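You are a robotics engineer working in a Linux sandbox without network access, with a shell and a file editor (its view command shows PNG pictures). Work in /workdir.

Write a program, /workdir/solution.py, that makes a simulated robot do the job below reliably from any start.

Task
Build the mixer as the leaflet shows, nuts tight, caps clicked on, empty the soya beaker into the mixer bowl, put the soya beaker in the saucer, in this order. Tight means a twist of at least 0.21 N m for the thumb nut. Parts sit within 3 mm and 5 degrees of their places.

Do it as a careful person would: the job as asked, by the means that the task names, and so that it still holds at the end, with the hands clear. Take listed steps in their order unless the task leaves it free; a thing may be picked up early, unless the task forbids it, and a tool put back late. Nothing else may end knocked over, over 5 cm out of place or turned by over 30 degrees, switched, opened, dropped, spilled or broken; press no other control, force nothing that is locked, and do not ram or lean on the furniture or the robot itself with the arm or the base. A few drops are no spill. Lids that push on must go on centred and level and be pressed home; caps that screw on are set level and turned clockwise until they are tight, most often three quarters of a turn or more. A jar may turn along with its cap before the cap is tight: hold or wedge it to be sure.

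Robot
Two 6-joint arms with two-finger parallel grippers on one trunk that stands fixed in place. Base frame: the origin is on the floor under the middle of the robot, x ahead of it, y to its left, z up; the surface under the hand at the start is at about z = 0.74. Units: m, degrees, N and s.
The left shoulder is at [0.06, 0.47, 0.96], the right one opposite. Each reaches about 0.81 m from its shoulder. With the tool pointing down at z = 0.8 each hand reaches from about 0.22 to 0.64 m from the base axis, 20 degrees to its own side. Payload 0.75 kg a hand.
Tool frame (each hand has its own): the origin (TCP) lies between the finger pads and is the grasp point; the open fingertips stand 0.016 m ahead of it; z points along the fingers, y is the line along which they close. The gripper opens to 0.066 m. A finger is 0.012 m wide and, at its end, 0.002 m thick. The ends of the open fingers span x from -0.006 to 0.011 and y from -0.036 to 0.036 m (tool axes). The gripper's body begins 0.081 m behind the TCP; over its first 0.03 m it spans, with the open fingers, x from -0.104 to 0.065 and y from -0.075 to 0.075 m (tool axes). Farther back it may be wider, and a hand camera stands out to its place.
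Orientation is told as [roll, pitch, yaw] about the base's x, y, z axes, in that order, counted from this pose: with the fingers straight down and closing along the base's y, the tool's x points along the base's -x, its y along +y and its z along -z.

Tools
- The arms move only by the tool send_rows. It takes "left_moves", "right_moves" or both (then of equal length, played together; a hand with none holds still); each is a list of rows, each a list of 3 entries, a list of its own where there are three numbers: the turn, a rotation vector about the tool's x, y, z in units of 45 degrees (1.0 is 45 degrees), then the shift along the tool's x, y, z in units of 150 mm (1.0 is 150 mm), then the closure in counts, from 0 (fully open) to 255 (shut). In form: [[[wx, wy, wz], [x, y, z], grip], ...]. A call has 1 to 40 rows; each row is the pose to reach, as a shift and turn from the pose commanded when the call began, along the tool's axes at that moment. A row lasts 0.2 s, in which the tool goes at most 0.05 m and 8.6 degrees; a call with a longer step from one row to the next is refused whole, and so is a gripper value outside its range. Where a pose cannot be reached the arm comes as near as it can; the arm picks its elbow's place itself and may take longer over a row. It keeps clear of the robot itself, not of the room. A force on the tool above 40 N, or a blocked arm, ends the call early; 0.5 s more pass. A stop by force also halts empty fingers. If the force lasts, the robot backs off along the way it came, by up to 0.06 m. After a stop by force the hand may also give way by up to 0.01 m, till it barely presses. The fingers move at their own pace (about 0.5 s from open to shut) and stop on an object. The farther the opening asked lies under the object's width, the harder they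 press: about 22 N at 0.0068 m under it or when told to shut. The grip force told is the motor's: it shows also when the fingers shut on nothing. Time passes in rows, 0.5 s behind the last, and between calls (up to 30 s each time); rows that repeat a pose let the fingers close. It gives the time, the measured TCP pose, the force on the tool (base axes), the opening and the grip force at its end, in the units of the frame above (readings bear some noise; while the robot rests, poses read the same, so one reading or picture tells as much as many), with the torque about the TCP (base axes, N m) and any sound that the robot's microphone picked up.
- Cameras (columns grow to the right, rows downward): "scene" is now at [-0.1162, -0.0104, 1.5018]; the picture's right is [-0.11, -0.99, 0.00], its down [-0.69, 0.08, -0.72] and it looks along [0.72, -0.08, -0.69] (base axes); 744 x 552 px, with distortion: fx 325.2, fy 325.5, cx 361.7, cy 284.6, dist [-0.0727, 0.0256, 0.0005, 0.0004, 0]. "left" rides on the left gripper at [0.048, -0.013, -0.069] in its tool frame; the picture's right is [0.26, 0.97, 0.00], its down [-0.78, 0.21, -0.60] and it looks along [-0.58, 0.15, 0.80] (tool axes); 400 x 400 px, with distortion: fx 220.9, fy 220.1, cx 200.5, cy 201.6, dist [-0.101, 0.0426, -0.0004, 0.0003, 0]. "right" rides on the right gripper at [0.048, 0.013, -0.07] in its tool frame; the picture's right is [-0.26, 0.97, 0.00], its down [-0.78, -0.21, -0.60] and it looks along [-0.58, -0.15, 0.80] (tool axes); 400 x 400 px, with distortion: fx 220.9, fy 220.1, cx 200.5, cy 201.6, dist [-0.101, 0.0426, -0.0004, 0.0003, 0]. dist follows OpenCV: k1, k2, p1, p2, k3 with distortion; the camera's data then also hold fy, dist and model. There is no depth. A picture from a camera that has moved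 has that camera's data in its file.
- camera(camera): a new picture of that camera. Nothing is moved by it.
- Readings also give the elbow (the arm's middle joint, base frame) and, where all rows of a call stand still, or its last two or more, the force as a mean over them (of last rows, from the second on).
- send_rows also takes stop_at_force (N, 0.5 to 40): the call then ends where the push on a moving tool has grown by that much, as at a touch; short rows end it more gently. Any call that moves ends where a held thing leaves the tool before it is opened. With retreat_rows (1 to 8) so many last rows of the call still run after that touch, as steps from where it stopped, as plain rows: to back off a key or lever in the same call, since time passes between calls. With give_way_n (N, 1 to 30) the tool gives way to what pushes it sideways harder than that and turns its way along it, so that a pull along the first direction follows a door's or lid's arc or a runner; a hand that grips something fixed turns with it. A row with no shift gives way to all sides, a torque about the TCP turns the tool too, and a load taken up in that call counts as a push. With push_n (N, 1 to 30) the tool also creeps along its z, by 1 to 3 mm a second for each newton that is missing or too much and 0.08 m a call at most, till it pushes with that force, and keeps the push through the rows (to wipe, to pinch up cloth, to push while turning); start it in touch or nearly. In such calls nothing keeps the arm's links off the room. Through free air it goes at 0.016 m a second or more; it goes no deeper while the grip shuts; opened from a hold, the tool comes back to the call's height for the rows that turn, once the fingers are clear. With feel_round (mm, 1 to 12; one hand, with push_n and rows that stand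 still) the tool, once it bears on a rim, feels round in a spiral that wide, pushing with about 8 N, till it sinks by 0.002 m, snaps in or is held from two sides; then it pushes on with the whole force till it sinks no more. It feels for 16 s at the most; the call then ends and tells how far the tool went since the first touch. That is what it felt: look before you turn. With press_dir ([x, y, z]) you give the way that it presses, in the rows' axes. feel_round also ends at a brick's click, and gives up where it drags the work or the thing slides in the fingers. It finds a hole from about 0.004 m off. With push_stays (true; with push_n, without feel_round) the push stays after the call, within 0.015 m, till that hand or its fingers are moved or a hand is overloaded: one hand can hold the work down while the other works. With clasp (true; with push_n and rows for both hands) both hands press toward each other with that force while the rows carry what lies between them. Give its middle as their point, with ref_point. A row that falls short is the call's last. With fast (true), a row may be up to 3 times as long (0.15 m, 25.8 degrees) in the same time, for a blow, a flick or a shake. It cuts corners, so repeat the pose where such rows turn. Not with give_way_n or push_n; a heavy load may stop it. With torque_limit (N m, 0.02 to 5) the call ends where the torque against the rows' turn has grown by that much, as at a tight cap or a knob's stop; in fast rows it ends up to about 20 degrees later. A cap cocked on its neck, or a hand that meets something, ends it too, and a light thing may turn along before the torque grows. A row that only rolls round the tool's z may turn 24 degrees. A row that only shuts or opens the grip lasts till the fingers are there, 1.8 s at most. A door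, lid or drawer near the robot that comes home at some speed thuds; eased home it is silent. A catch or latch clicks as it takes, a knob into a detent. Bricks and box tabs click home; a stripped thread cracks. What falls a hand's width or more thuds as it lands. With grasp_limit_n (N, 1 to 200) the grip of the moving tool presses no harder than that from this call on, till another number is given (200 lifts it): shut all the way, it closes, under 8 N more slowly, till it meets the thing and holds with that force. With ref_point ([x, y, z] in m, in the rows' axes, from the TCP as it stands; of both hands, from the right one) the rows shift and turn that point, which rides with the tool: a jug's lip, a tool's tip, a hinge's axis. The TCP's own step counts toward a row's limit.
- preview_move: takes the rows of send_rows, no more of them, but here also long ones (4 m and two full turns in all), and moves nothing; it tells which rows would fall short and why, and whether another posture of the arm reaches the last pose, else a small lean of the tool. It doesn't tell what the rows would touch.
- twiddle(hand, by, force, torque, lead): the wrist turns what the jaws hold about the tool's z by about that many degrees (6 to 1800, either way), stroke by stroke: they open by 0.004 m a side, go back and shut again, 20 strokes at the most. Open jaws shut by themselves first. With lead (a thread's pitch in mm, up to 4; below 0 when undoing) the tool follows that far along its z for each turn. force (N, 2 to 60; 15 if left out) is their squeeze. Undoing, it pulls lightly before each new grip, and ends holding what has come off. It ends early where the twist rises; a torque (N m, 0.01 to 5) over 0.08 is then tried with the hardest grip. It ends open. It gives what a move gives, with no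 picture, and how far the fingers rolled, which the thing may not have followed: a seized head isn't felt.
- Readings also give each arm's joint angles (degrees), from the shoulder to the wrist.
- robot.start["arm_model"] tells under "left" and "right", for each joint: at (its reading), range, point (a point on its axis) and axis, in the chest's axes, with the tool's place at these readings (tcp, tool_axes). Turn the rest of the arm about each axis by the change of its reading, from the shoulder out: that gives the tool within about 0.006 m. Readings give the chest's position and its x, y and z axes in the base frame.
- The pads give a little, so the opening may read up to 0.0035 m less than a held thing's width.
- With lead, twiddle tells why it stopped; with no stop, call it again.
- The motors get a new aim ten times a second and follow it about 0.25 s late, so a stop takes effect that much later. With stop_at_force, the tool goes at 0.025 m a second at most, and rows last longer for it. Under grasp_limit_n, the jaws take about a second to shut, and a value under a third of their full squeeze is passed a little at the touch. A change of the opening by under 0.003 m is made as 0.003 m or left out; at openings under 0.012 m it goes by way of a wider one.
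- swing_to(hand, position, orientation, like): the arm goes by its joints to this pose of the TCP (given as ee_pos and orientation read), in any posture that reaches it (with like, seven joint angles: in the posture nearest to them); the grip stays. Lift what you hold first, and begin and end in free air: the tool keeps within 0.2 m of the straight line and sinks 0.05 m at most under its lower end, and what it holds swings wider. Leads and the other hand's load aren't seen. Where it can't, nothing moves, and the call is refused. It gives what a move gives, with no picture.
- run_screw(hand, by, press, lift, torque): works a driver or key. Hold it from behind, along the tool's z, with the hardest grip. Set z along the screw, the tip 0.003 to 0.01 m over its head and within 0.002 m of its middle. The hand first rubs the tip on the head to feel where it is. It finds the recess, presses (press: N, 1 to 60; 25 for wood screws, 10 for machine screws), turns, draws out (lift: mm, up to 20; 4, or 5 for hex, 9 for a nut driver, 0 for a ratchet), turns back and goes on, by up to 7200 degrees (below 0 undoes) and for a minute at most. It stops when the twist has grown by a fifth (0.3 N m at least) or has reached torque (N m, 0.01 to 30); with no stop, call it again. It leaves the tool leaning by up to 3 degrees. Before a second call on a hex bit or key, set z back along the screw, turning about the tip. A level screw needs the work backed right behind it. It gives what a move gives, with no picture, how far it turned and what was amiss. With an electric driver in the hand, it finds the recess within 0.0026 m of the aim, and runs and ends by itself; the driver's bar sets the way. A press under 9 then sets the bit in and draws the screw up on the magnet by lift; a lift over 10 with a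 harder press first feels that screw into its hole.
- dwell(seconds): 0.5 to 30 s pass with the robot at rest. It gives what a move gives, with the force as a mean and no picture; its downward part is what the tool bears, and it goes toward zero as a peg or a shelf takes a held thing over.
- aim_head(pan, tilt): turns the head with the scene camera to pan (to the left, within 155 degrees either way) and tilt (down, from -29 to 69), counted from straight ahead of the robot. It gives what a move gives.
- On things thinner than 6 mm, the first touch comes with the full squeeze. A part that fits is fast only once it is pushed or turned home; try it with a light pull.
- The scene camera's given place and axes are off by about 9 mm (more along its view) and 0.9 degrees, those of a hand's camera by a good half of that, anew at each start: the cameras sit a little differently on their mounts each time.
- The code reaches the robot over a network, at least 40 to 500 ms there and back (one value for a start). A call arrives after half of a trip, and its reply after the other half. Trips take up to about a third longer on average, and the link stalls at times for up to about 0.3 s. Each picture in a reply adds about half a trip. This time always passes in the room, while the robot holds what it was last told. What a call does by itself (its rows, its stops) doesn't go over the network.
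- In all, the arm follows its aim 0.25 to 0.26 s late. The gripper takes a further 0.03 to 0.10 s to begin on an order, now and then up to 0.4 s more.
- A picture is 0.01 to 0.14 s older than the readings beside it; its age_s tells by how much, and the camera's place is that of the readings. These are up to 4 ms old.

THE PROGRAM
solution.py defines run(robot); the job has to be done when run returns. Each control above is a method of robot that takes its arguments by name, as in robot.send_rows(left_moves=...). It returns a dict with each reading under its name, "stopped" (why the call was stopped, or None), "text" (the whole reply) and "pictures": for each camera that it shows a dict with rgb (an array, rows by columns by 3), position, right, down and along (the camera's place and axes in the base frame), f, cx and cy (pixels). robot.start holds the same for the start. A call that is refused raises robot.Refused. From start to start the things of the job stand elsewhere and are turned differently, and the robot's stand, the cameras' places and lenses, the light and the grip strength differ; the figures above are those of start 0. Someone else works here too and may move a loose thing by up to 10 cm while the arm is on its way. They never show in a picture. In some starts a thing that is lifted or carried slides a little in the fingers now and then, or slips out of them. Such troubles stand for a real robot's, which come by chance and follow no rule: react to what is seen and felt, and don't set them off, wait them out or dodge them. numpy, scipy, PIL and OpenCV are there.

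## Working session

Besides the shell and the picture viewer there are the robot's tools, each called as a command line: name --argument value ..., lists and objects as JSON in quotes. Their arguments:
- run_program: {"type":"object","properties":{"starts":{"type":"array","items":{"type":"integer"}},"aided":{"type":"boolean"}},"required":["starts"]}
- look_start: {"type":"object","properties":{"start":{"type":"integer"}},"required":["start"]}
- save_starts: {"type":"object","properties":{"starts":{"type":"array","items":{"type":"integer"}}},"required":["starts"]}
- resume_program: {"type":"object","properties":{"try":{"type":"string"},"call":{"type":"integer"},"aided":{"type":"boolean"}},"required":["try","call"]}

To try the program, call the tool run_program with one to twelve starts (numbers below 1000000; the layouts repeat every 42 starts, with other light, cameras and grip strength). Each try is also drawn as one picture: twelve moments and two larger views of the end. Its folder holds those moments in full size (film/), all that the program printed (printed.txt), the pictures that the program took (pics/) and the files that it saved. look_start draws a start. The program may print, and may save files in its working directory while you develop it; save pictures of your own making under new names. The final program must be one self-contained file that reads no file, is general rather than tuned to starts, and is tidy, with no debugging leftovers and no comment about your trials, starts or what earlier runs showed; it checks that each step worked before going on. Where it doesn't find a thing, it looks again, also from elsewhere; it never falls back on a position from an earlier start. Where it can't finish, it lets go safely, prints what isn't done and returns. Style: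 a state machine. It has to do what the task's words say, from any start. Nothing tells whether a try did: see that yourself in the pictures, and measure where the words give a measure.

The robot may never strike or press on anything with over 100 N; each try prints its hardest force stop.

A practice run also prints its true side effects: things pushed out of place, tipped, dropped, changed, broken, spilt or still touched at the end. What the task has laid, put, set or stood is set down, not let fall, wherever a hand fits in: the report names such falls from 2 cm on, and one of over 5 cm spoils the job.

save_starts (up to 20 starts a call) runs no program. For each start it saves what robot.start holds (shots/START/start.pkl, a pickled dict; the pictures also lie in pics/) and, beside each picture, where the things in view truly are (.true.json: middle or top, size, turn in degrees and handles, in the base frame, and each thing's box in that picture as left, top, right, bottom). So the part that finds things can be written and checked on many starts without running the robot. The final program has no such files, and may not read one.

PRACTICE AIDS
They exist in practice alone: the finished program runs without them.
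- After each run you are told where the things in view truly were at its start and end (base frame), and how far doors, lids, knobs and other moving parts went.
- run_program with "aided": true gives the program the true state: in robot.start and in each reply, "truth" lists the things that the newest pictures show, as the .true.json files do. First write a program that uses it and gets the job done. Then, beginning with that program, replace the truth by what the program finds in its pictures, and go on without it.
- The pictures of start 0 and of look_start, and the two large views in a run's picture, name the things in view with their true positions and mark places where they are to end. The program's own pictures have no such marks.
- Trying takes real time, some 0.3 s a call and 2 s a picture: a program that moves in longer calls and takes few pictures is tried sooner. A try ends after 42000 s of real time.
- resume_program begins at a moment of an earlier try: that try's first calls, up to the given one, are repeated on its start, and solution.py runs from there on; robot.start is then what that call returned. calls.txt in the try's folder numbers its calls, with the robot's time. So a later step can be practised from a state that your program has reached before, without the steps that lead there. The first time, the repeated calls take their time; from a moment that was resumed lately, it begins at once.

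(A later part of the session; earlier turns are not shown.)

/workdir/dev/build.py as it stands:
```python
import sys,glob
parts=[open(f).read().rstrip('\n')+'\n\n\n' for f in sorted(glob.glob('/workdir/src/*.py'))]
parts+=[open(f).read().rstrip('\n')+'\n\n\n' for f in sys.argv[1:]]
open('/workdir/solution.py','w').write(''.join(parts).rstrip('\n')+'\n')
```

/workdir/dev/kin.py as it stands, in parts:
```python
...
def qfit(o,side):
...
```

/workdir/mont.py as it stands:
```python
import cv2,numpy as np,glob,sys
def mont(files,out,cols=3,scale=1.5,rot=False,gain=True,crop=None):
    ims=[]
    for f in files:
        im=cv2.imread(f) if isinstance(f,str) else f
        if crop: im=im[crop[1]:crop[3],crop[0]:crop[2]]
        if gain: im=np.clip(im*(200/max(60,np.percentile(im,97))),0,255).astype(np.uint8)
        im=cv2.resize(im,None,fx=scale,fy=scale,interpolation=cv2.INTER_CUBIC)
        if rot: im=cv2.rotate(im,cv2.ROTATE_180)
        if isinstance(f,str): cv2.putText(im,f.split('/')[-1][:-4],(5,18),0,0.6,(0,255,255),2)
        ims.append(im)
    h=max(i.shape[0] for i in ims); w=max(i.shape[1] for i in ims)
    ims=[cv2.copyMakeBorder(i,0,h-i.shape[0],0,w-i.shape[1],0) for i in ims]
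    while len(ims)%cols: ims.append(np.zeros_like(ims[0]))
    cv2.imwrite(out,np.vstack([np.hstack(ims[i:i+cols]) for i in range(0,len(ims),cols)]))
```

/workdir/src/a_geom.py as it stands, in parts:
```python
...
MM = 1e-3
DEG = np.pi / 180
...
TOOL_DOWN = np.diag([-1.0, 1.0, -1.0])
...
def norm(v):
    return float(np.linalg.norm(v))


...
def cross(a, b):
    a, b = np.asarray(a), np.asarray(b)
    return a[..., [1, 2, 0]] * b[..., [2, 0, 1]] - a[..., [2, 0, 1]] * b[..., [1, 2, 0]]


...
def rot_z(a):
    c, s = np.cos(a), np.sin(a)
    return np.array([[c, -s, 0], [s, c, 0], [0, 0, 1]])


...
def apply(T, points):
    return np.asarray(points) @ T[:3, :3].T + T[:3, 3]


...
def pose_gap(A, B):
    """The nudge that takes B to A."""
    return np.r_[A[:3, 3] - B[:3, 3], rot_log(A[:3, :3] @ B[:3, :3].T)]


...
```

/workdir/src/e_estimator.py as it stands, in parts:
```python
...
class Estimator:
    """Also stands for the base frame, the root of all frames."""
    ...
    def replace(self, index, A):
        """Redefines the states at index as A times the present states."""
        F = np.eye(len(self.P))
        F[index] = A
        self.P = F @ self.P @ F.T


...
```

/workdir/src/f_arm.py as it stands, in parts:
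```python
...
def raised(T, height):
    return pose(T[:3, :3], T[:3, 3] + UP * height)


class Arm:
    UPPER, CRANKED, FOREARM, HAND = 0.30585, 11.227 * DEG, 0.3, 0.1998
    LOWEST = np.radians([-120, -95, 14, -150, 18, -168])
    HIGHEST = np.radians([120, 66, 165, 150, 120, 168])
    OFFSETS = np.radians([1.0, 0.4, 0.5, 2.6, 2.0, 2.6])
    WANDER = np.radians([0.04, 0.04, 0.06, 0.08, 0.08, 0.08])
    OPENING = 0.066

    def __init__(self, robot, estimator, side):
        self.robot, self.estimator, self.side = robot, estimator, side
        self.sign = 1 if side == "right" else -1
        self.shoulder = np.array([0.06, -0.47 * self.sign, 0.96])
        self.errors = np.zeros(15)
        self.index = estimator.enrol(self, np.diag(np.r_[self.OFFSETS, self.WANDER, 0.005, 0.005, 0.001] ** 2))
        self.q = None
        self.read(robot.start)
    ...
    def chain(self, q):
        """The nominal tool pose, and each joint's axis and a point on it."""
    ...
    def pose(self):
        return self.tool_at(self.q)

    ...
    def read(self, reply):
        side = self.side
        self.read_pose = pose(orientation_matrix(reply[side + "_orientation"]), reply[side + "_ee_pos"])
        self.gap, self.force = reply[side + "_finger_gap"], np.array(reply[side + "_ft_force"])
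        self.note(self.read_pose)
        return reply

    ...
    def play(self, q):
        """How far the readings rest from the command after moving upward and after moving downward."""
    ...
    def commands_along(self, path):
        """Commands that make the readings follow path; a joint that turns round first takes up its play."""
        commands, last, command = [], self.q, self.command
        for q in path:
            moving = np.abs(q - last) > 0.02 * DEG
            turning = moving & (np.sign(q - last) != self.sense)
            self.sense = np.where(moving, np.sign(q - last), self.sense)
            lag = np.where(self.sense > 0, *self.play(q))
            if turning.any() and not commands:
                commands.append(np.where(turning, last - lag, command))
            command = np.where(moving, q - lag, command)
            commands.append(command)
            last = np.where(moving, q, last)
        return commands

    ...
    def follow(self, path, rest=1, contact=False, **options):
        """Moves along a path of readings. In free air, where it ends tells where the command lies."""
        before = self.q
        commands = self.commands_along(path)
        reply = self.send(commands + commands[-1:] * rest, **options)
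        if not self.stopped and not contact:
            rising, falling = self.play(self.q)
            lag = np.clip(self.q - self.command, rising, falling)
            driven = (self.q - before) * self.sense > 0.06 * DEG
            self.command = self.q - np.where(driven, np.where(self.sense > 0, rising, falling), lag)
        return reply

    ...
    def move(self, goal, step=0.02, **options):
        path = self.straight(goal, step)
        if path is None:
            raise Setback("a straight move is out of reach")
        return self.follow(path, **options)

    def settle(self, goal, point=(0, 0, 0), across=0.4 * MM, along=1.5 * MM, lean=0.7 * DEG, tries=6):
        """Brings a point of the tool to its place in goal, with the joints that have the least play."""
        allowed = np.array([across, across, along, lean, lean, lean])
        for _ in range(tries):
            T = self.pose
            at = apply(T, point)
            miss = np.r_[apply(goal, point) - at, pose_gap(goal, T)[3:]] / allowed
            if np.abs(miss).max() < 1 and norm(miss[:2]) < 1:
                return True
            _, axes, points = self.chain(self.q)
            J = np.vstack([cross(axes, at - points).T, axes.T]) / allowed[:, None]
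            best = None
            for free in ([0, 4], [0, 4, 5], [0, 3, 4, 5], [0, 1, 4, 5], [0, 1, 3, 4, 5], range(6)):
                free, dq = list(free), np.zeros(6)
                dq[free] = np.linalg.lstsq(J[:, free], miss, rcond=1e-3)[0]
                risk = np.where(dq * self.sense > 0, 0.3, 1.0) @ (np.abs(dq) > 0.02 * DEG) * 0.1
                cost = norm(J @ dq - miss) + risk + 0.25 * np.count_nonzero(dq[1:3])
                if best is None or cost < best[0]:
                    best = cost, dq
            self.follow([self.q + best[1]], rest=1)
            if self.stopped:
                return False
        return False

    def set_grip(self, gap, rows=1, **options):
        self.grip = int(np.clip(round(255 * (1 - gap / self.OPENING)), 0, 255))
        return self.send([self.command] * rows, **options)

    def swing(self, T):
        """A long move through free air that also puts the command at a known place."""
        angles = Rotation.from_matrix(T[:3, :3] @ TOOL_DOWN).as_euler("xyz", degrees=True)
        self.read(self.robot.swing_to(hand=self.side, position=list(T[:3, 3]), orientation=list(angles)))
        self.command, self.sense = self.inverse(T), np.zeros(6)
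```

run_program --starts '[1,7]'

```text
start 1: the program ran to its end; ended at 292 s after 227 calls; force stops 0; side effects: none; picture: runs/015_start1/film.png
truly, at the start (base frame, m): mixer stand middle [0.44, -0.045, 0.808], turned -90.0 degrees; mixer bowl middle [0.573, 0.257, 0.776], turned 89.0 degrees; mixer paddle middle [0.53, -0.303, 0.807], turned 82.0 degrees; mixer bridge middle [0.264, -0.048, 0.745], turned -90.0 degrees; long sleeve middle [0.319, -0.241, 0.795], turned -94.0 degrees; long sleeve middle [0.314, -0.301, 0.795], turned -94.0 degrees; shaft bush middle [0.443, -0.451, 0.75], turned 144.0 degrees; mixer crank middle [0.286, -0.558, 0.757], turned 137.0 degrees; thumb nut middle [0.316, -0.392, 0.755], turned -27.0 degrees; thumb nut middle [0.531, -0.506, 0.747], turned 65.0 degrees; shaft cap middle [0.329, -0.099, 0.748], turned 1.0 degrees; crank cap middle [0.416, -0.391, 0.751], turned 17.0 degrees; soya beaker middle [0.316, 0.16, 0.783], turned 166.0 degrees; saucer top [0.297, 0.333, 0.744], turned 33.0 degrees; saucer middle [0.297, 0.333, 0.746], turned 33.0 degrees; peg board middle [0.285, -0.314, 0.753], turned -94.0 degrees
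truly, at the end (base frame, m): mixer stand middle [0.44, -0.045, 0.808], turned -90.0 degrees; mixer bowl middle [0.573, 0.257, 0.776], turned 89.0 degrees; mixer paddle middle [0.53, -0.303, 0.807], turned 82.0 degrees; mixer bridge middle [0.264, -0.048, 0.745], turned -90.0 degrees; long sleeve middle [0.319, -0.241, 0.795], turned -94.0 degrees; long sleeve middle [0.314, -0.301, 0.795], turned -94.0 degrees; shaft bush middle [0.443, -0.451, 0.75], turned 144.0 degrees; mixer crank middle [0.286, -0.558, 0.757], turned 137.0 degrees; thumb nut middle [0.316, -0.392, 0.755], turned -27.0 degrees; thumb nut middle [0.531, -0.506, 0.747], turned 65.0 degrees; shaft cap middle [0.329, -0.099, 0.748], turned 1.0 degrees; crank cap middle [0.416, -0.391, 0.751], turned 17.0 degrees; soya beaker middle [0.316, 0.16, 0.783], turned 166.0 degrees; saucer top [0.297, 0.333, 0.744], turned 33.0 degrees; peg board middle [0.285, -0.314, 0.753], turned -94.0 degrees; leaflet middle [0.762, -0.081, 0.873], turned -88.0 degrees
  0.22 -0.3  -0.39  0.1   0.09]
   down10 [-0.04 -0.58 -2.7   0.17  0.26 -0.21]
   up20   [-0.44  1.92  1.3  -0.01 -0.41  0.49]
r 0.44 arrive [-1.65  0.52 -3.3  -0.48  0.18  0.05]
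   settle 1 [0.15 0.22 0.7  0.11 0.17 0.15]
   settle 3 [-0.12  0.19 -0.7  -0.11 -0.17  0.05]
   settle 7 [ 1.08 -1.32  0.8   0.1  -0.41 -0.45]
   down10 [ 1.78  3.98  0.2   0.39 -0.13  0.15]
   up20   [ 1.08 -1.12  1.1   0.12 -0.19  0.25]
r 0.55 arrive [ 1.55  0.06  2.9   0.22 -0.04  0.09]
   settle 3 [-0.15 -0.34 -0.9   0.12  0.16  0.19]
   settle 7 [ 1.33 -0.26 -1.   -0.22  0.04  0.19]
   settle 7 [ 1.07 -0.15  1.5   0.22 -0.04 -0.21]
   down10 [-0.33 -1.55 -1.   -0.38  0.16  0.19]
   up20   [-1.23  0.15  1.3   0.2   0.1   0.29]
r 0.47 arrive [-1.63 -1.   -1.6  -0.12  0.19 -0.09]
   settle 6 [ 0.17  0.3   0.5   0.11 -0.09  0.21]
   settle 4 [-0.24 -0.22 -0.5  -0.21  0.08  0.21]
   settle 7 [-0.49  0.46 -1.1   0.42 -0.16  0.41]
   down10 [ 1.31 -1.04  0.4  -0.22  0.18 -0.29]
   up20   [-2.19  1.26  1.4   0.32 -0.17  0.21]
r 0.53 arrive [ 1.53 -1.48 -0.1   0.18 -0.14  0.03]
   settle 2 [-0.37  0.02 -1.4  -0.31 -0.04  0.03]
   settle 7 [-0.47  2.65 -2.7  -0.27  0.09  0.03]
   settle 7 [ 0.72  0.15  0.6  -0.27 -0.13  0.03]
   down10 [-2.08 -0.75 -2.5  -0.17  0.36  0.03]
   up20   [ 1.42  1.35  4.6   0.49 -0.32  0.03]
r 0.45 arrive [ 0.9  -1.77 -2.1  -0.22  0.49  0.26]
   settle 7 [-0.6   0.03 -2.1   0.2  -0.09 -0.04]
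   settle 7 [ 0.9  -0.03  0.3   0.18  0.41 -0.34]
   settle 7 [-0.94 -0.   -0.5  -0.    0.1   0.16]
   down10 [ 1.06  0.2  -0.3   0.01 -0.2  -0.24]
   up20   [ 1.16 -0.8   1.7   0.21 -0.29  0.16]
r 0.49 arrive [-0.74  0.76  0.4   0.14 -0.02 -0.19]
   settle 7 [-1.14 -2.24  0.8  -0.37  0.35 -0.59]
   settle 7 [ 0.92 -1.9   0.5  -0.02 -0.14 -0.49]
   settle 7 [-2.08  2.65  1.7   0.12  0.7  -0.39]
   down10 [ 1.12 -1.85 -3.2  -0.2   0.11  0.11]
   up20   [ 0.02  1.45  2.1  -0.11 -0.2   0.01]
r 0.47 arrive [-4.42 -1.97 -1.1  -0.46  0.53  0.01]
   settle 7 [ 0.58 -0.47 -0.1  -0.43  0.11 -0.39]
   settle 7 [ 1.43  0.58  0.9  -0.01  0.14 -0.19]
   settle 7 [ 1.07  0.31  1.5   0.09 -0.21  0.01]
   down10 [-0.73  1.21 -1.7  -0.21 -0.09  0.01]
   up20   [1.37 0.51 3.3  0.07 0.08 0.01]
r 0.47 arrive [-1.73  4.94 -0.3   0.05  0.09 -0.06]
   settle 7 [-0.13 -0.36 -1.5   0.09 -0.05 -0.06]
   settle 7 [-1.39  0.46 -0.5   0.04  0.67  0.14]
   settle 7 [-1.15  0.84 -0.3  -0.07  0.27  0.34]
   down10 [ 0.45 -2.56 -1.9  -0.2   0.46 -0.26]
   up20   [-0.25  1.04  3.4   0.16 -0.32  0.14]

start 7: the program ran to its end; ended at 325 s after 222 calls; force stops 0; side effects: none; picture: runs/015_start7/film.png
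truly, at the start (base frame, m): mixer stand middle [0.466, -0.061, 0.808], turned -105.0 degrees; mixer bowl middle [0.518, 0.274, 0.776], turned 114.0 degrees; mixer paddle middle [0.557, -0.354, 0.807], turned -164.0 degrees; mixer bridge middle [0.25, -0.07, 0.745], turned -96.0 degrees; long sleeve middle [0.338, -0.285, 0.795], turned -90.0 degrees; long sleeve middle [0.338, -0.345, 0.795], turned -90.0 degrees; shaft bush middle [0.433, -0.272, 0.75], turned -142.0 degrees; mixer crank middle [0.461, -0.524, 0.757], turned 121.0 degrees; thumb nut middle [0.315, -0.159, 0.747], turned -47.0 degrees; thumb nut middle [0.302, -0.499, 0.747], turned 52.0 degrees; shaft cap middle [0.366, -0.534, 0.748], turned -38.0 degrees; crank cap middle [0.427, -0.396, 0.751], turned 150.0 degrees; soya beaker middle [0.3, 0.169, 0.783], turned 101.0 degrees; saucer top [0.322, 0.311, 0.744], turned -89.0 degrees; saucer middle [0.322, 0.311, 0.746], turned -89.0 degrees; peg board middle [0.31, -0.36, 0.753], turned -90.0 degrees
truly, at the end (base frame, m): mixer stand middle [0.466, -0.061, 0.808], turned -105.0 degrees; mixer bowl middle [0.518, 0.274, 0.776], turned 114.0 degrees; mixer paddle middle [0.557, -0.354, 0.807], turned -164.0 degrees; mixer bridge middle [0.25, -0.07, 0.745], turned -96.0 degrees; long sleeve middle [0.338, -0.285, 0.795], turned -90.0 degrees; long sleeve middle [0.338, -0.345, 0.795], turned -90.0 degrees; shaft bush middle [0.433, -0.272, 0.75], turned -142.0 degrees; mixer crank middle [0.461, -0.524, 0.757], turned 121.0 degrees; thumb nut middle [0.315, -0.159, 0.747], turned -47.0 degrees; thumb nut middle [0.302, -0.499, 0.747], turned 52.0 degrees; shaft cap middle [0.366, -0.534, 0.748], turned -38.0 degrees; crank cap middle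 [0.427, -0.396, 0.751], turned 150.0 degrees; soya beaker middle [0.3, 0.169, 0.783], turned 101.0 degrees; saucer top [0.322, 0.311, 0.744], turned -89.0 degrees; peg board middle [0.31, -0.36, 0.753], turned -90.0 degrees; leaflet middle [0.752, -0.063, 0.873], turned -92.0 degrees
 -0.22 -0.04  0.59]
   down10 [-1.44 -0.58 -3.3  -0.07  0.53 -0.21]
   up20   [ 0.16  0.22  4.9  -0.1  -0.39  0.09]
r 0.44 arrive [ 0.25  0.42 -0.9  -0.3  -0.28  0.45]
   settle 7 [-1.35  1.42  1.2   0.08  0.31  0.25]
   settle 3 [ 0.28 -0.21  0.9  -0.25  0.16  0.25]
   settle 7 [ 0.98  0.08  0.2   0.25 -0.16  0.35]
   down10 [-0.82  0.78 -1.   -0.3  -0.29 -0.05]
   up20   [-0.22  0.28  0.6   0.16  0.25 -0.05]
r 0.55 arrive [-0.45  3.26 -0.6   0.28  0.04 -0.11]
   settle 7 [ 1.85 -0.14 -1.1   0.4   0.2  -0.01]
   settle 7 [ 0.63 -1.26  3.3  -0.12  0.34 -0.11]
   settle 4 [ 0.37 -0.15  1.5   0.1   0.3  -0.31]
   down10 [-1.43 -0.35 -1.9  -0.44  0.09  0.39]
   up20   [ 1.67 -0.65  1.3   0.58 -0.06 -0.11]
r 0.47 arrive [-2.63  5.7  -0.4   0.08  0.21  0.51]
   settle 3 [-0.23 -0.1   0.3   0.14 -0.39 -0.09]
   settle 7 [ 0.56 -1.62 -0.4   0.03 -0.3  -0.09]
   settle 7 [-1.19  0.26  0.5   0.57  0.36  0.3 ]
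   down10 [ 0.51  0.06 -0.5  -0.38 -0.24 -0.1 ]
   up20   [ 2.11  1.56  1.8   0.44 -0.36 -0.19]
r 0.53 arrive [-0.27 -1.18  1.9   0.    0.45 -0.27]
   settle 7 [-0.07  1.82 -3.5   0.05  0.13  0.13]
   settle 7 [ 1.23  0.75  0.5  -0.23 -0.44 -0.07]
   settle 7 [-0.08 -1.15 -0.8   0.18  0.31 -0.27]
   down10 [-1.08  1.35 -1.1  -0.13  0.27  0.03]
   up20   [ 0.32  0.25  0.9   0.22 -0.23 -0.07]
r 0.45 arrive [-2.5   1.83 -1.3   0.2   0.11 -0.24]
   settle 7 [-0.2  -0.17 -0.9   0.3   0.11  0.06]
   settle 6 [ 0.3  -0.23  0.9   0.1  -0.1  -0.04]
   settle 4 [ 0.36 -0.    0.7  -0.29 -0.31  0.06]
   down10 [ 0.66 -0.6   0.5   0.1  -0.1  -0.04]
   up20   [ 1.26  0.8   1.2  -0.1   0.1   0.06]
r 0.49 arrive [ 0.76 -0.34  0.2  -0.22 -0.03 -0.09]
   settle 7 [ 0.36  0.06 -0.2   0.3   0.09  0.31]
   settle 5 [-0.28  0.    0.6   0.21 -0.47 -0.29]
   settle 7 [ 1.02 -0.25  0.6  -0.13 -0.34  0.21]
   down10 [-0.48  0.05 -1.5   0.24  0.53 -0.09]
   up20   [ 0.52  1.75  2.9  -0.13 -0.34 -0.09]
r 0.47 arrive [ 0.98 -2.17 -2.5  -0.73  0.23  0.31]
   settle 7 [-0.42  1.23  2.3   0.72 -0.09  0.11]
   settle 4 [-0.17  0.08 -0.7  -0.57  0.1   0.01]
   settle 7 [-1.23  1.11  0.7  -0.18  0.55  0.31]
   down10 [ 2.67 -0.19 -1.   -0.14 -0.01 -0.29]
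   up20   [-3.23  1.01  2.    0.29 -0.12  0.11]
r 0.47 arrive [ 0.47  1.24 -0.7   0.14  0.04 -0.26]
   settle 7 [ 0.47 -2.36 -0.7  -0.09  0.05  0.04]
   settle 4 [ 0.21  0.26 -0.    0.1   0.17 -0.06]
   settle 7 [-0.45  0.04  1.3   0.1   0.17 -0.06]
   down10 [-1.05  2.64 -1.4  -0.07  0.27  0.24]
   up20   [ 1.25 -1.96  2.8   0.02 -0.36  0.14]
```

```bash
cd /workdir && cat dev/e4.py; cat t3.py; cat > t14.py <<'E'
exec(open('dev/lib.py').read()); exec(open('dev/kin.py').read())
L=pickle.load(open('runs/008_start1/log.pkl','rb'))
np.set_printoptions(precision=2,suppress=True,linewidth=190)
q0=None
for e in L[:70]:
    q=qfit(e[3],e[1]); c=np.atleast_2d(e[2])[-1]
    if q0 is None: q0=c
    print(e[0],(c-q0)/DEG,(q-c)/DEG,e[3]['t'])
E
python t14.py
```

```text
def run(robot):
    rng=np.random.default_rng(0)
    Lf=JArm(robot,'left',[0.35,0.4,1.05],[0,0,0])
    A=JArm(robot,'right',[0.42,-0.2,0.95],[0,0,30]); q0=A.q.copy()
    e=np.radians(np.eye(6))
    for k in range(12): A.line(q0,tag='still')
    for k in range(12): A.line(q0,tag='still5',hold=5)
    for k in range(1,31): A.line(q0+e[0]*0.04*k,tag='tiny')
    for k in range(1,21): A.line(q0+e[0]*(1.2+0.25*k),tag='j1')
    for k in range(20): A.line(q0+e[0]*(2.0*(k%2)),tag='flip')
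    for k in range(20): A.line(q0+e[0]*(2.0*(k%2)),tag='fliphold',hold=4)
    for k in range(20): A.line(q0+e[0]*(2.0*(k%2)),tag='flipslow',step=0.2)
    pickle.dump(LOG,open('log.pkl','wb'))
exec(open('dev/kin.py').read())
from plot import *
import sys
L=pickle.load(open(sys.argv[1]+'/log.pkl','rb'))[2:]
tags=list(dict.fromkeys(e[0] for e in L))
S=[[] for j in range(6)]
for t in tags:
    I=[i for i,e in enumerate(L) if e[0]==t]
    D=np.array([np.degrees(qfit(L[i][3],'right')-L[i][2][-1]) for i in I])
    for j in range(6): S[j].append((I,D[:,j]))
print(tags)
grid([panel(S[j],f'J{j+1} err',W=750,H=300) for j in range(6)],'v/a.png',2)
swing [0. 0. 0. 0. 0. 0.] [-0.22  1.64 -0.17 -0.01  0.15 -0.37] 1.7
swing [ 50.44  31.49 -20.73   0.   -10.75  20.44] [ 0.16  0.25 -0.25  0.06  0.49  0.14] 3.1
still [ 50.44  31.49 -20.73   0.   -10.75  20.44] [ 0.09  0.29 -0.14  0.03  0.29 -0.04] 3.9
still [ 50.44  31.49 -20.73   0.   -10.75  20.44] [ 0.07  0.35 -0.14  0.04  0.3  -0.06] 4.7
still [ 50.44  31.49 -20.73   0.   -10.75  20.44] [ 0.07  0.37 -0.12  0.05  0.27 -0.05] 5.5
still [ 50.44  31.49 -20.73   0.   -10.75  20.44] [ 0.06  0.38 -0.1   0.07  0.29 -0.06] 6.2
still [ 50.44  31.49 -20.73   0.   -10.75  20.44] [ 0.05  0.38 -0.08  0.06  0.28 -0.07] 7.0
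still [ 50.44  31.49 -20.73   0.   -10.75  20.44] [ 0.05  0.38 -0.03  0.06  0.29 -0.07] 7.8
still [ 50.44  31.49 -20.73   0.   -10.75  20.44] [ 0.08  0.42 -0.03  0.02  0.29 -0.04] 8.6
still [ 50.44  31.49 -20.73   0.   -10.75  20.44] [ 0.08  0.43 -0.03  0.02  0.28 -0.04] 9.4
still [ 50.44  31.49 -20.73   0.   -10.75  20.44] [ 0.08  0.44  0.    0.02  0.26 -0.05] 10.2
still [ 50.44  31.49 -20.73   0.   -10.75  20.44] [ 0.09  0.44  0.    0.03  0.25 -0.04] 10.9
still [ 50.44  31.49 -20.73   0.   -10.75  20.44] [ 0.07  0.52 -0.05  0.06  0.28 -0.06] 11.7
still [ 50.44  31.49 -20.73   0.   -10.75  20.44] [ 0.08  0.52 -0.04  0.01  0.28 -0.05] 12.5
still5 [ 50.44  31.49 -20.73   0.   -10.75  20.44] [ 0.06  0.54 -0.   -0.    0.25 -0.06] 14.2
still5 [ 50.44  31.49 -20.73   0.   -10.75  20.44] [ 0.06  0.54  0.05  0.    0.24 -0.06] 16.0
still5 [ 50.44  31.49 -20.73   0.   -10.75  20.44] [ 0.05  0.56  0.06  0.02  0.23 -0.01] 17.8
still5 [ 50.44  31.49 -20.73   0.   -10.75  20.44] [ 0.05  0.57  0.08  0.02  0.2  -0.01] 19.6
still5 [ 50.44  31.49 -20.73   0.   -10.75  20.44] [ 0.05  0.58  0.1   0.02  0.18 -0.01] 21.3
still5 [ 50.44  31.49 -20.73   0.   -10.75  20.44] [ 0.05  0.6   0.11  0.02  0.19 -0.01] 23.1
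still5 [ 50.44  31.49 -20.73   0.   -10.75  20.44] [ 0.06  0.6   0.12  0.03  0.18 -0.01] 24.9
still5 [ 50.44  31.49 -20.73   0.   -10.75  20.44] [ 0.06  0.62  0.11  0.03  0.18 -0.01] 26.6
still5 [ 50.44  31.49 -20.73   0.   -10.75  20.44] [ 0.06  0.63  0.13  0.03  0.17 -0.01] 28.4
still5 [ 50.44  31.49 -20.73   0.   -10.75  20.44] [ 0.06  0.63  0.14  0.03  0.16 -0.01] 30.2
still5 [ 50.44  31.49 -20.73   0.   -10.75  20.44] [ 0.04  0.63  0.17  0.01  0.16 -0.02] 31.9
still5 [ 50.44  31.49 -20.73   0.   -10.75  20.44] [ 0.04  0.68  0.12  0.01  0.21 -0.02] 33.7
tiny [ 50.48  31.49 -20.73   0.   -10.75  20.44] [ 0.    0.69  0.13  0.01  0.2  -0.02] 34.5
tiny [ 50.52  31.49 -20.73   0.   -10.75  20.44] [-0.08  0.75  0.07  0.06  0.24 -0.04] 35.3
tiny [ 50.56  31.49 -20.73   0.   -10.75  20.44] [-0.12  0.76  0.07  0.06  0.24 -0.04] 36.0
tiny [ 50.6   31.49 -20.73   0.   -10.75  20.44] [-0.15  0.77  0.06  0.05  0.24 -0.09] 36.8
tiny [ 50.64  31.49 -20.73   0.   -10.75  20.44] [-0.19  0.77  0.06  0.05  0.24 -0.09] 37.6
tiny [ 50.68  31.49 -20.73   0.   -10.75  20.44] [-0.22  0.77  0.07  0.06  0.22 -0.08] 38.4
tiny [ 50.72  31.49 -20.73   0.   -10.75  20.44] [-0.26  0.76  0.09  0.06  0.18 -0.08] 39.1
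tiny [ 50.76  31.49 -20.73   0.   -10.75  20.44] [-0.21  0.83  0.04  0.01  0.2  -0.03] 39.9
tiny [ 50.8   31.49 -20.73   0.   -10.75  20.44] [-0.24  0.84  0.06  0.01  0.17 -0.03] 40.7
tiny [ 50.84  31.49 -20.73   0.   -10.75  20.44] [-0.2   0.77  0.15 -0.02  0.12  0.07] 41.4
tiny [ 50.88  31.49 -20.73   0.   -10.75  20.44] [-0.19  0.76  0.14 -0.    0.13  0.09] 42.3
tiny [ 50.92  31.49 -20.73   0.   -10.75  20.44] [-0.09  0.77  0.14  0.01  0.11  0.26] 43.0
tiny [ 50.96  31.49 -20.73   0.   -10.75  20.44] [-0.04  0.77  0.14 -0.18  0.12  0.23] 43.8
tiny [ 51.    31.49 -20.73   0.   -10.75  20.44] [-0.07  0.77  0.13 -0.18  0.11  0.23] 44.6
tiny [ 51.04  31.49 -20.73   0.   -10.75  20.44] [-0.08  0.84  0.07 -0.22  0.15  0.25] 45.4
tiny [ 51.08  31.49 -20.73   0.   -10.75  20.44] [ 0.04  0.84  0.07 -0.19  0.14  0.23] 46.1
tiny [ 51.12  31.49 -20.73   0.   -10.75  20.44] [ 0.    0.85  0.08 -0.19  0.13  0.23] 46.9
tiny [ 51.16  31.49 -20.73   0.   -10.75  20.44] [-0.03  0.84  0.12 -0.19  0.1   0.23] 47.7
tiny [ 51.2   31.49 -20.73   0.   -10.75  20.44] [-0.07  0.86  0.09 -0.18  0.12  0.23] 48.4
tiny [ 51.24  31.49 -20.73   0.   -10.75  20.44] [-0.02  0.85  0.09 -0.16  0.14  0.22] 49.2
tiny [ 51.28  31.49 -20.73   0.   -10.75  20.44] [-0.06  0.86  0.08 -0.16  0.15  0.22] 50.0
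tiny [ 51.32  31.49 -20.73   0.   -10.75  20.44] [-0.02  0.79  0.14 -0.16  0.1   0.26] 50.8
tiny [ 51.36  31.49 -20.73   0.   -10.75  20.44] [-0.09  0.84  0.09  0.07  0.13 -0.28] 51.5
tiny [ 51.4   31.49 -20.73   0.   -10.75  20.44] [-0.14  0.85  0.09  0.11  0.13 -0.29] 52.3
tiny [ 51.44  31.49 -20.73   0.   -10.75  20.44] [-0.18  0.85  0.09  0.11  0.13 -0.29] 53.1
tiny [ 51.48  31.49 -20.73   0.   -10.75  20.44] [-0.22  0.85  0.08  0.11  0.12 -0.29] 53.8
tiny [ 51.52  31.49 -20.73   0.   -10.75  20.44] [-0.25  0.85  0.07  0.11  0.13 -0.29] 54.6
tiny [ 51.56  31.49 -20.73   0.   -10.75  20.44] [-0.24  0.89  0.02  0.07  0.15 -0.25] 55.4
tiny [ 51.6   31.49 -20.73   0.   -10.75  20.44] [-0.25  0.91  0.01  0.11  0.09 -0.25] 56.2
tiny [ 51.64  31.49 -20.73   0.   -10.75  20.44] [-0.28  0.91  0.01  0.1   0.09 -0.29] 56.9
j1 [ 51.89  31.49 -20.73   0.   -10.75  20.44] [-0.29  0.86  0.03  0.12  0.09 -0.07] 57.7
j1 [ 52.14  31.49 -20.73   0.   -10.75  20.44] [-0.05  0.86  0.03 -0.13  0.07 -0.04] 58.5
j1 [ 52.39  31.49 -20.73   0.   -10.75  20.44] [-0.07  0.88 -0.   -0.19  0.12  0.18] 59.3
j1 [ 52.64  31.49 -20.73   0.   -10.75  20.44] [-0.35  0.89 -0.01  0.09  0.12 -0.17] 60.0
j1 [ 52.89  31.49 -20.73   0.   -10.75  20.44] [-0.31  0.85  0.06  0.12  0.08 -0.18] 60.8
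j1 [ 53.14  31.49 -20.73   0.   -10.75  20.44] [-0.37  0.91  0.01  0.1   0.19 -0.18] 61.6
j1 [ 53.39  31.49 -20.73   0.   -10.75  20.44] [-0.3   0.93 -0.03  0.11  0.21 -0.17] 62.4
j1 [ 53.64  31.49 -20.73   0.   -10.75  20.44] [-0.26  0.87  0.01 -0.12  0.21 -0.15] 63.2
j1 [ 53.89  31.49 -20.73   0.   -10.75  20.44] [-0.24  0.93 -0.03 -0.15  0.24 -0.06] 64.0
j1 [ 54.14  31.49 -20.73   0.   -10.75  20.44] [-0.29  0.88  0.03  0.02  0.19 -0.18] 64.8
j1 [ 54.39  31.49 -20.73   0.   -10.75  20.44] [-0.3   0.93 -0.03  0.02  0.21 -0.16] 65.5
j1 [ 54.64  31.49 -20.73   0.   -10.75  20.44] [-0.31  0.89 -0.01  0.08  0.2  -0.05] 66.3
j1 [ 54.89  31.49 -20.73   0.   -10.75  20.44] [-0.16  0.95 -0.08 -0.15  0.18 -0.02] 67.3
j1 [ 55.14  31.49 -20.73   0.   -10.75  20.44] [-0.44  0.95 -0.09  0.04  0.2  -0.06] 68.0
```

```bash
cd /workdir && python - <<'E'
s=open('src/f_arm.py').read()
a=s.index("    def settle("); b=s.index("    def set_grip(")
s=s[:a]+'''    def trim(self, goal, point, allowed):
        """The change of readings that best brings a point of the tool to its place in goal.

        Every joint that moves adds scatter, the more so if it turns round, so few are used."""
        T = self.pose
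        at = apply(T, point)
        miss = np.r_[apply(goal, point) - at, pose_gap(goal, T)[3:]] / allowed
        _, axes, points = self.chain(self.q)
        J = np.vstack([cross(axes, at - points).T, axes.T]) / allowed[:, None]
        best = miss @ miss, np.zeros(6)
        for choice in range(1, 64):
            free, dq = [j for j in range(6) if choice >> j & 1], np.zeros(6)
            dq[free] = np.linalg.lstsq(J[:, free], miss, rcond=1e-3)[0]
            scatter = np.where(dq * self.sense > 0, self.SCATTER, self.TURN_SCATTER)
            cost = norm(J @ dq - miss) ** 2 + norm((J * scatter)[:, free]) ** 2
            if cost < best[0]:
                best = cost, dq
        return miss, best[1]

    def settle(self, goal, point=(0, 0, 0), across=0.6 * MM, along=2 * MM, lean=1.0 * DEG, tries=5):
        allowed = np.array([across, across, along, lean, lean, lean])
        for _ in range(tries):
            miss, dq = self.trim(goal, point, allowed)
            if max(norm(miss[:2]), np.abs(miss[2:]).max()) < 1 or not dq.any():
                return True
            self.follow([self.q + dq])
            if self.stopped:
                break
        return False

'''+s[b:]
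s=s.replace('''    OPENING = 0.066
''','''    SCATTER = np.radians([0.09, 0.1, 0.1, 0.05, 0.07, 0.05])
    TURN_SCATTER = np.radians([0.17, 0.35, 0.25, 0.1, 0.12, 0.1])
    OPENING = 0.066
''')
s=s.replace('''            if turning.any() and not commands:
                commands.append(np.where(turning, last - lag, command))
''','''            if not commands:
                idle = np.ptp([last] + list(path), axis=0) <= 0.02 * DEG
                self.sense[idle] = 0
                command = np.where(idle, last - np.mean(self.play(q), axis=0), command)
                commands.append(np.where(turning, last - lag, command))
''')
s=s.replace('''        if not self.stopped and not contact:
''','''        if not self.stopped and not contact and np.abs(self.q - before).max() > 1.5 * DEG:
''')
open('src/f_arm.py','w').write(s)
E
cat > dev/x1.py <<'E'
def run(robot):
    E=Estimator(); A={s:Arm(robot,E,s) for s in('left','right')}
    for s,a in A.items(): a.swing(pose(TOOL_DOWN,[0.33,-0.42*a.sign,1.08]))
    a=A['right']; rng=np.random.default_rng(0); np.set_printoptions(precision=2,suppress=True,linewidth=150); S={}
    for k in range(14):
        r=rng.uniform(.4,.55); az=rng.uniform(0,.9)
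        G=pose(rot_z(az+rng.uniform(-1,1))@TOOL_DOWN,a.shoulder*[1,1,0]+[r*np.cos(az),r*np.sin(az),.9])
        a.move(raised(G,.05),.04); a.move(G,.015)
        def e(tag):
            d=pose_gap(G,a.pose); S.setdefault(tag,[]).append(np.r_[rot_z(-az)@d[:3]*1e3,rot_z(-az)@d[3:]/DEG])
        e('arrive')
        for n in range(5): a.settle(G,tries=1); e(f'settle{n}')
        G=raised(G,-.004); a.follow([a.q+a.trim(G,(0,0,0),np.array([.5e-3,.5e-3,.5e-3,.02,.02,.02]))[1]]); e('down4')
        G=raised(G,-.01); a.move(G,.004); e('down10')
        G=raised(G,.02); a.move(G,.01); e('up20')
    for t,v in S.items(): print(t,'mean',np.mean(v,0),'rms',np.sqrt(np.mean(np.square(v),0)))
E
python dev/build.py dev/x1.py
```

```text
(no output)
```

run_program --starts '[1,7]'

```text
start 1: the program ran to its end; ended at 193 s after 122 calls; force stops 0; side effects: none; picture: runs/016_start1/film.png
truly, at the start (base frame, m): mixer stand middle [0.44, -0.045, 0.808], turned -90.0 degrees; mixer bowl middle [0.573, 0.257, 0.776], turned 89.0 degrees; mixer paddle middle [0.53, -0.303, 0.807], turned 82.0 degrees; mixer bridge middle [0.264, -0.048, 0.745], turned -90.0 degrees; long sleeve middle [0.319, -0.241, 0.795], turned -94.0 degrees; long sleeve middle [0.314, -0.301, 0.795], turned -94.0 degrees; shaft bush middle [0.443, -0.451, 0.75], turned 144.0 degrees; mixer crank middle [0.286, -0.558, 0.757], turned 137.0 degrees; thumb nut middle [0.316, -0.392, 0.755], turned -27.0 degrees; thumb nut middle [0.531, -0.506, 0.747], turned 65.0 degrees; shaft cap middle [0.329, -0.099, 0.748], turned 1.0 degrees; crank cap middle [0.416, -0.391, 0.751], turned 17.0 degrees; soya beaker middle [0.316, 0.16, 0.783], turned 166.0 degrees; saucer top [0.297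, 0.333, 0.744], turned 33.0 degrees; saucer middle [0.297, 0.333, 0.746], turned 33.0 degrees; peg board middle [0.285, -0.314, 0.753], turned -94.0 degrees
truly, at the end (base frame, m): mixer stand middle [0.44, -0.045, 0.808], turned -90.0 degrees; mixer bowl middle [0.573, 0.257, 0.776], turned 89.0 degrees; mixer paddle middle [0.53, -0.303, 0.807], turned 82.0 degrees; mixer bridge middle [0.264, -0.048, 0.745], turned -90.0 degrees; long sleeve middle [0.319, -0.241, 0.795], turned -94.0 degrees; long sleeve middle [0.314, -0.301, 0.795], turned -94.0 degrees; shaft bush middle [0.443, -0.451, 0.75], turned 144.0 degrees; mixer crank middle [0.286, -0.558, 0.757], turned 137.0 degrees; thumb nut middle [0.316, -0.392, 0.755], turned -27.0 degrees; thumb nut middle [0.531, -0.506, 0.747], turned 65.0 degrees; shaft cap middle [0.329, -0.099, 0.748], turned 1.0 degrees; crank cap middle [0.416, -0.391, 0.751], turned 17.0 degrees; soya beaker middle [0.316, 0.16, 0.783], turned 166.0 degrees; saucer top [0.297, 0.333, 0.744], turned 33.0 degrees; peg board middle [0.285, -0.314, 0.753], turned -94.0 degrees; saucer middle [0.297, 0.333, 0.746], turned 33.0 degrees
arrive mean [-0.64 -0.07 -1.64 -0.    0.22 -0.12] rms [1.66 2.04 2.55 0.24 0.36 0.28]
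settle0 mean [ 0.24  0.11  0.99  0.04 -0.18  0.05] rms [0.79 0.54 1.45 0.53 0.42 0.14]
settle1 mean [ 0.15  0.15  1.29  0.04 -0.15  0.04] rms [0.61 0.52 1.83 0.49 0.39 0.14]
settle2 mean [ 0.01  0.26  1.26  0.03 -0.13  0.08] rms [0.61 0.54 1.82 0.48 0.42 0.15]
settle3 mean [ 0.01  0.16  1.39 -0.01 -0.12  0.08] rms [0.49 0.52 2.23 0.48 0.42 0.16]
settle4 mean [ 0.04  0.22  1.01 -0.04 -0.13  0.06] rms [0.44 0.45 1.46 0.43 0.4  0.13]
down4 mean [-0.03  0.05 -0.61 -0.06  0.09  0.04] rms [0.76 0.51 1.53 0.42 0.48 0.12]
down10 mean [-0.44  0.09 -0.24 -0.01  0.15  0.01] rms [1.25 1.28 1.44 0.19 0.39 0.12]
up20 mean [ 0.56  0.43  2.29  0.05 -0.38  0.02] rms [1.13 1.18 2.79 0.15 0.41 0.15]

start 7: the program ran to its end; ended at 208 s after 117 calls; force stops 0; side effects: none; picture: runs/016_start7/film.png
truly, at the start (base frame, m): mixer stand middle [0.466, -0.061, 0.808], turned -105.0 degrees; mixer bowl middle [0.518, 0.274, 0.776], turned 114.0 degrees; mixer paddle middle [0.557, -0.354, 0.807], turned -164.0 degrees; mixer bridge middle [0.25, -0.07, 0.745], turned -96.0 degrees; long sleeve middle [0.338, -0.285, 0.795], turned -90.0 degrees; long sleeve middle [0.338, -0.345, 0.795], turned -90.0 degrees; shaft bush middle [0.433, -0.272, 0.75], turned -142.0 degrees; mixer crank middle [0.461, -0.524, 0.757], turned 121.0 degrees; thumb nut middle [0.315, -0.159, 0.747], turned -47.0 degrees; thumb nut middle [0.302, -0.499, 0.747], turned 52.0 degrees; shaft cap middle [0.366, -0.534, 0.748], turned -38.0 degrees; crank cap middle [0.427, -0.396, 0.751], turned 150.0 degrees; soya beaker middle [0.3, 0.169, 0.783], turned 101.0 degrees; saucer top [0.322, 0.311, 0.744], turned -89.0 degrees; saucer middle [0.322, 0.311, 0.746], turned -89.0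 degrees; peg board middle [0.31, -0.36, 0.753], turned -90.0 degrees
truly, at the end (base frame, m): mixer stand middle [0.466, -0.061, 0.808], turned -105.0 degrees; mixer bowl middle [0.518, 0.274, 0.776], turned 114.0 degrees; mixer paddle middle [0.608, -0.368, 0.807], turned -164.0 degrees; mixer bridge middle [0.25, -0.07, 0.745], turned -96.0 degrees; long sleeve middle [0.338, -0.285, 0.795], turned -90.0 degrees; long sleeve middle [0.338, -0.345, 0.795], turned -90.0 degrees; shaft bush middle [0.433, -0.272, 0.75], turned -142.0 degrees; mixer crank middle [0.461, -0.524, 0.757], turned 121.0 degrees; thumb nut middle [0.315, -0.159, 0.747], turned -47.0 degrees; thumb nut middle [0.302, -0.499, 0.747], turned 52.0 degrees; shaft cap middle [0.366, -0.534, 0.748], turned -38.0 degrees; crank cap middle [0.427, -0.396, 0.751], turned 150.0 degrees; soya beaker middle [0.3, 0.169, 0.783], turned 101.0 degrees; saucer top [0.322, 0.311, 0.744], turned -89.0 degrees; peg board middle [0.31, -0.36, 0.753], turned -90.0 degrees; saucer middle [0.322, 0.311, 0.746], turned -89.0 degrees
arrive mean [-1.08  0.07 -0.87  0.04  0.3  -0.07] rms [1.83 1.79 2.54 0.26 0.44 0.24]
settle0 mean [ 0.07 -0.2   0.44 -0.03 -0.1  -0.07] rms [0.84 0.58 1.25 0.43 0.42 0.28]
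settle1 mean [-0.34 -0.02  0.3   0.01  0.02 -0.  ] rms [0.58 0.52 1.08 0.41 0.3  0.16]
settle2 mean [ 0.31 -0.09  0.36 -0.03 -0.15  0.02] rms [1.03 0.44 1.36 0.32 0.46 0.12]
settle3 mean [ 0.05 -0.19  0.6  -0.04 -0.06 -0.03] rms [0.53 0.53 1.97 0.32 0.29 0.18]
settle4 mean [-0.04 -0.14  0.43 -0.   -0.03  0.01] rms [0.65 0.63 1.48 0.32 0.3  0.16]
down4 mean [-0.42  0.03 -0.76  0.05  0.34 -0.03] rms [1.03 0.71 1.47 0.48 0.55 0.14]
down10 mean [-0.25  0.08  0.46 -0.05  0.1   0.05] rms [1.04 1.01 1.19 0.19 0.25 0.2 ]
up20 mean [ 0.68 -0.29  1.94  0.06 -0.26  0.03] rms [1.07 0.96 2.37 0.19 0.31 0.14]
```

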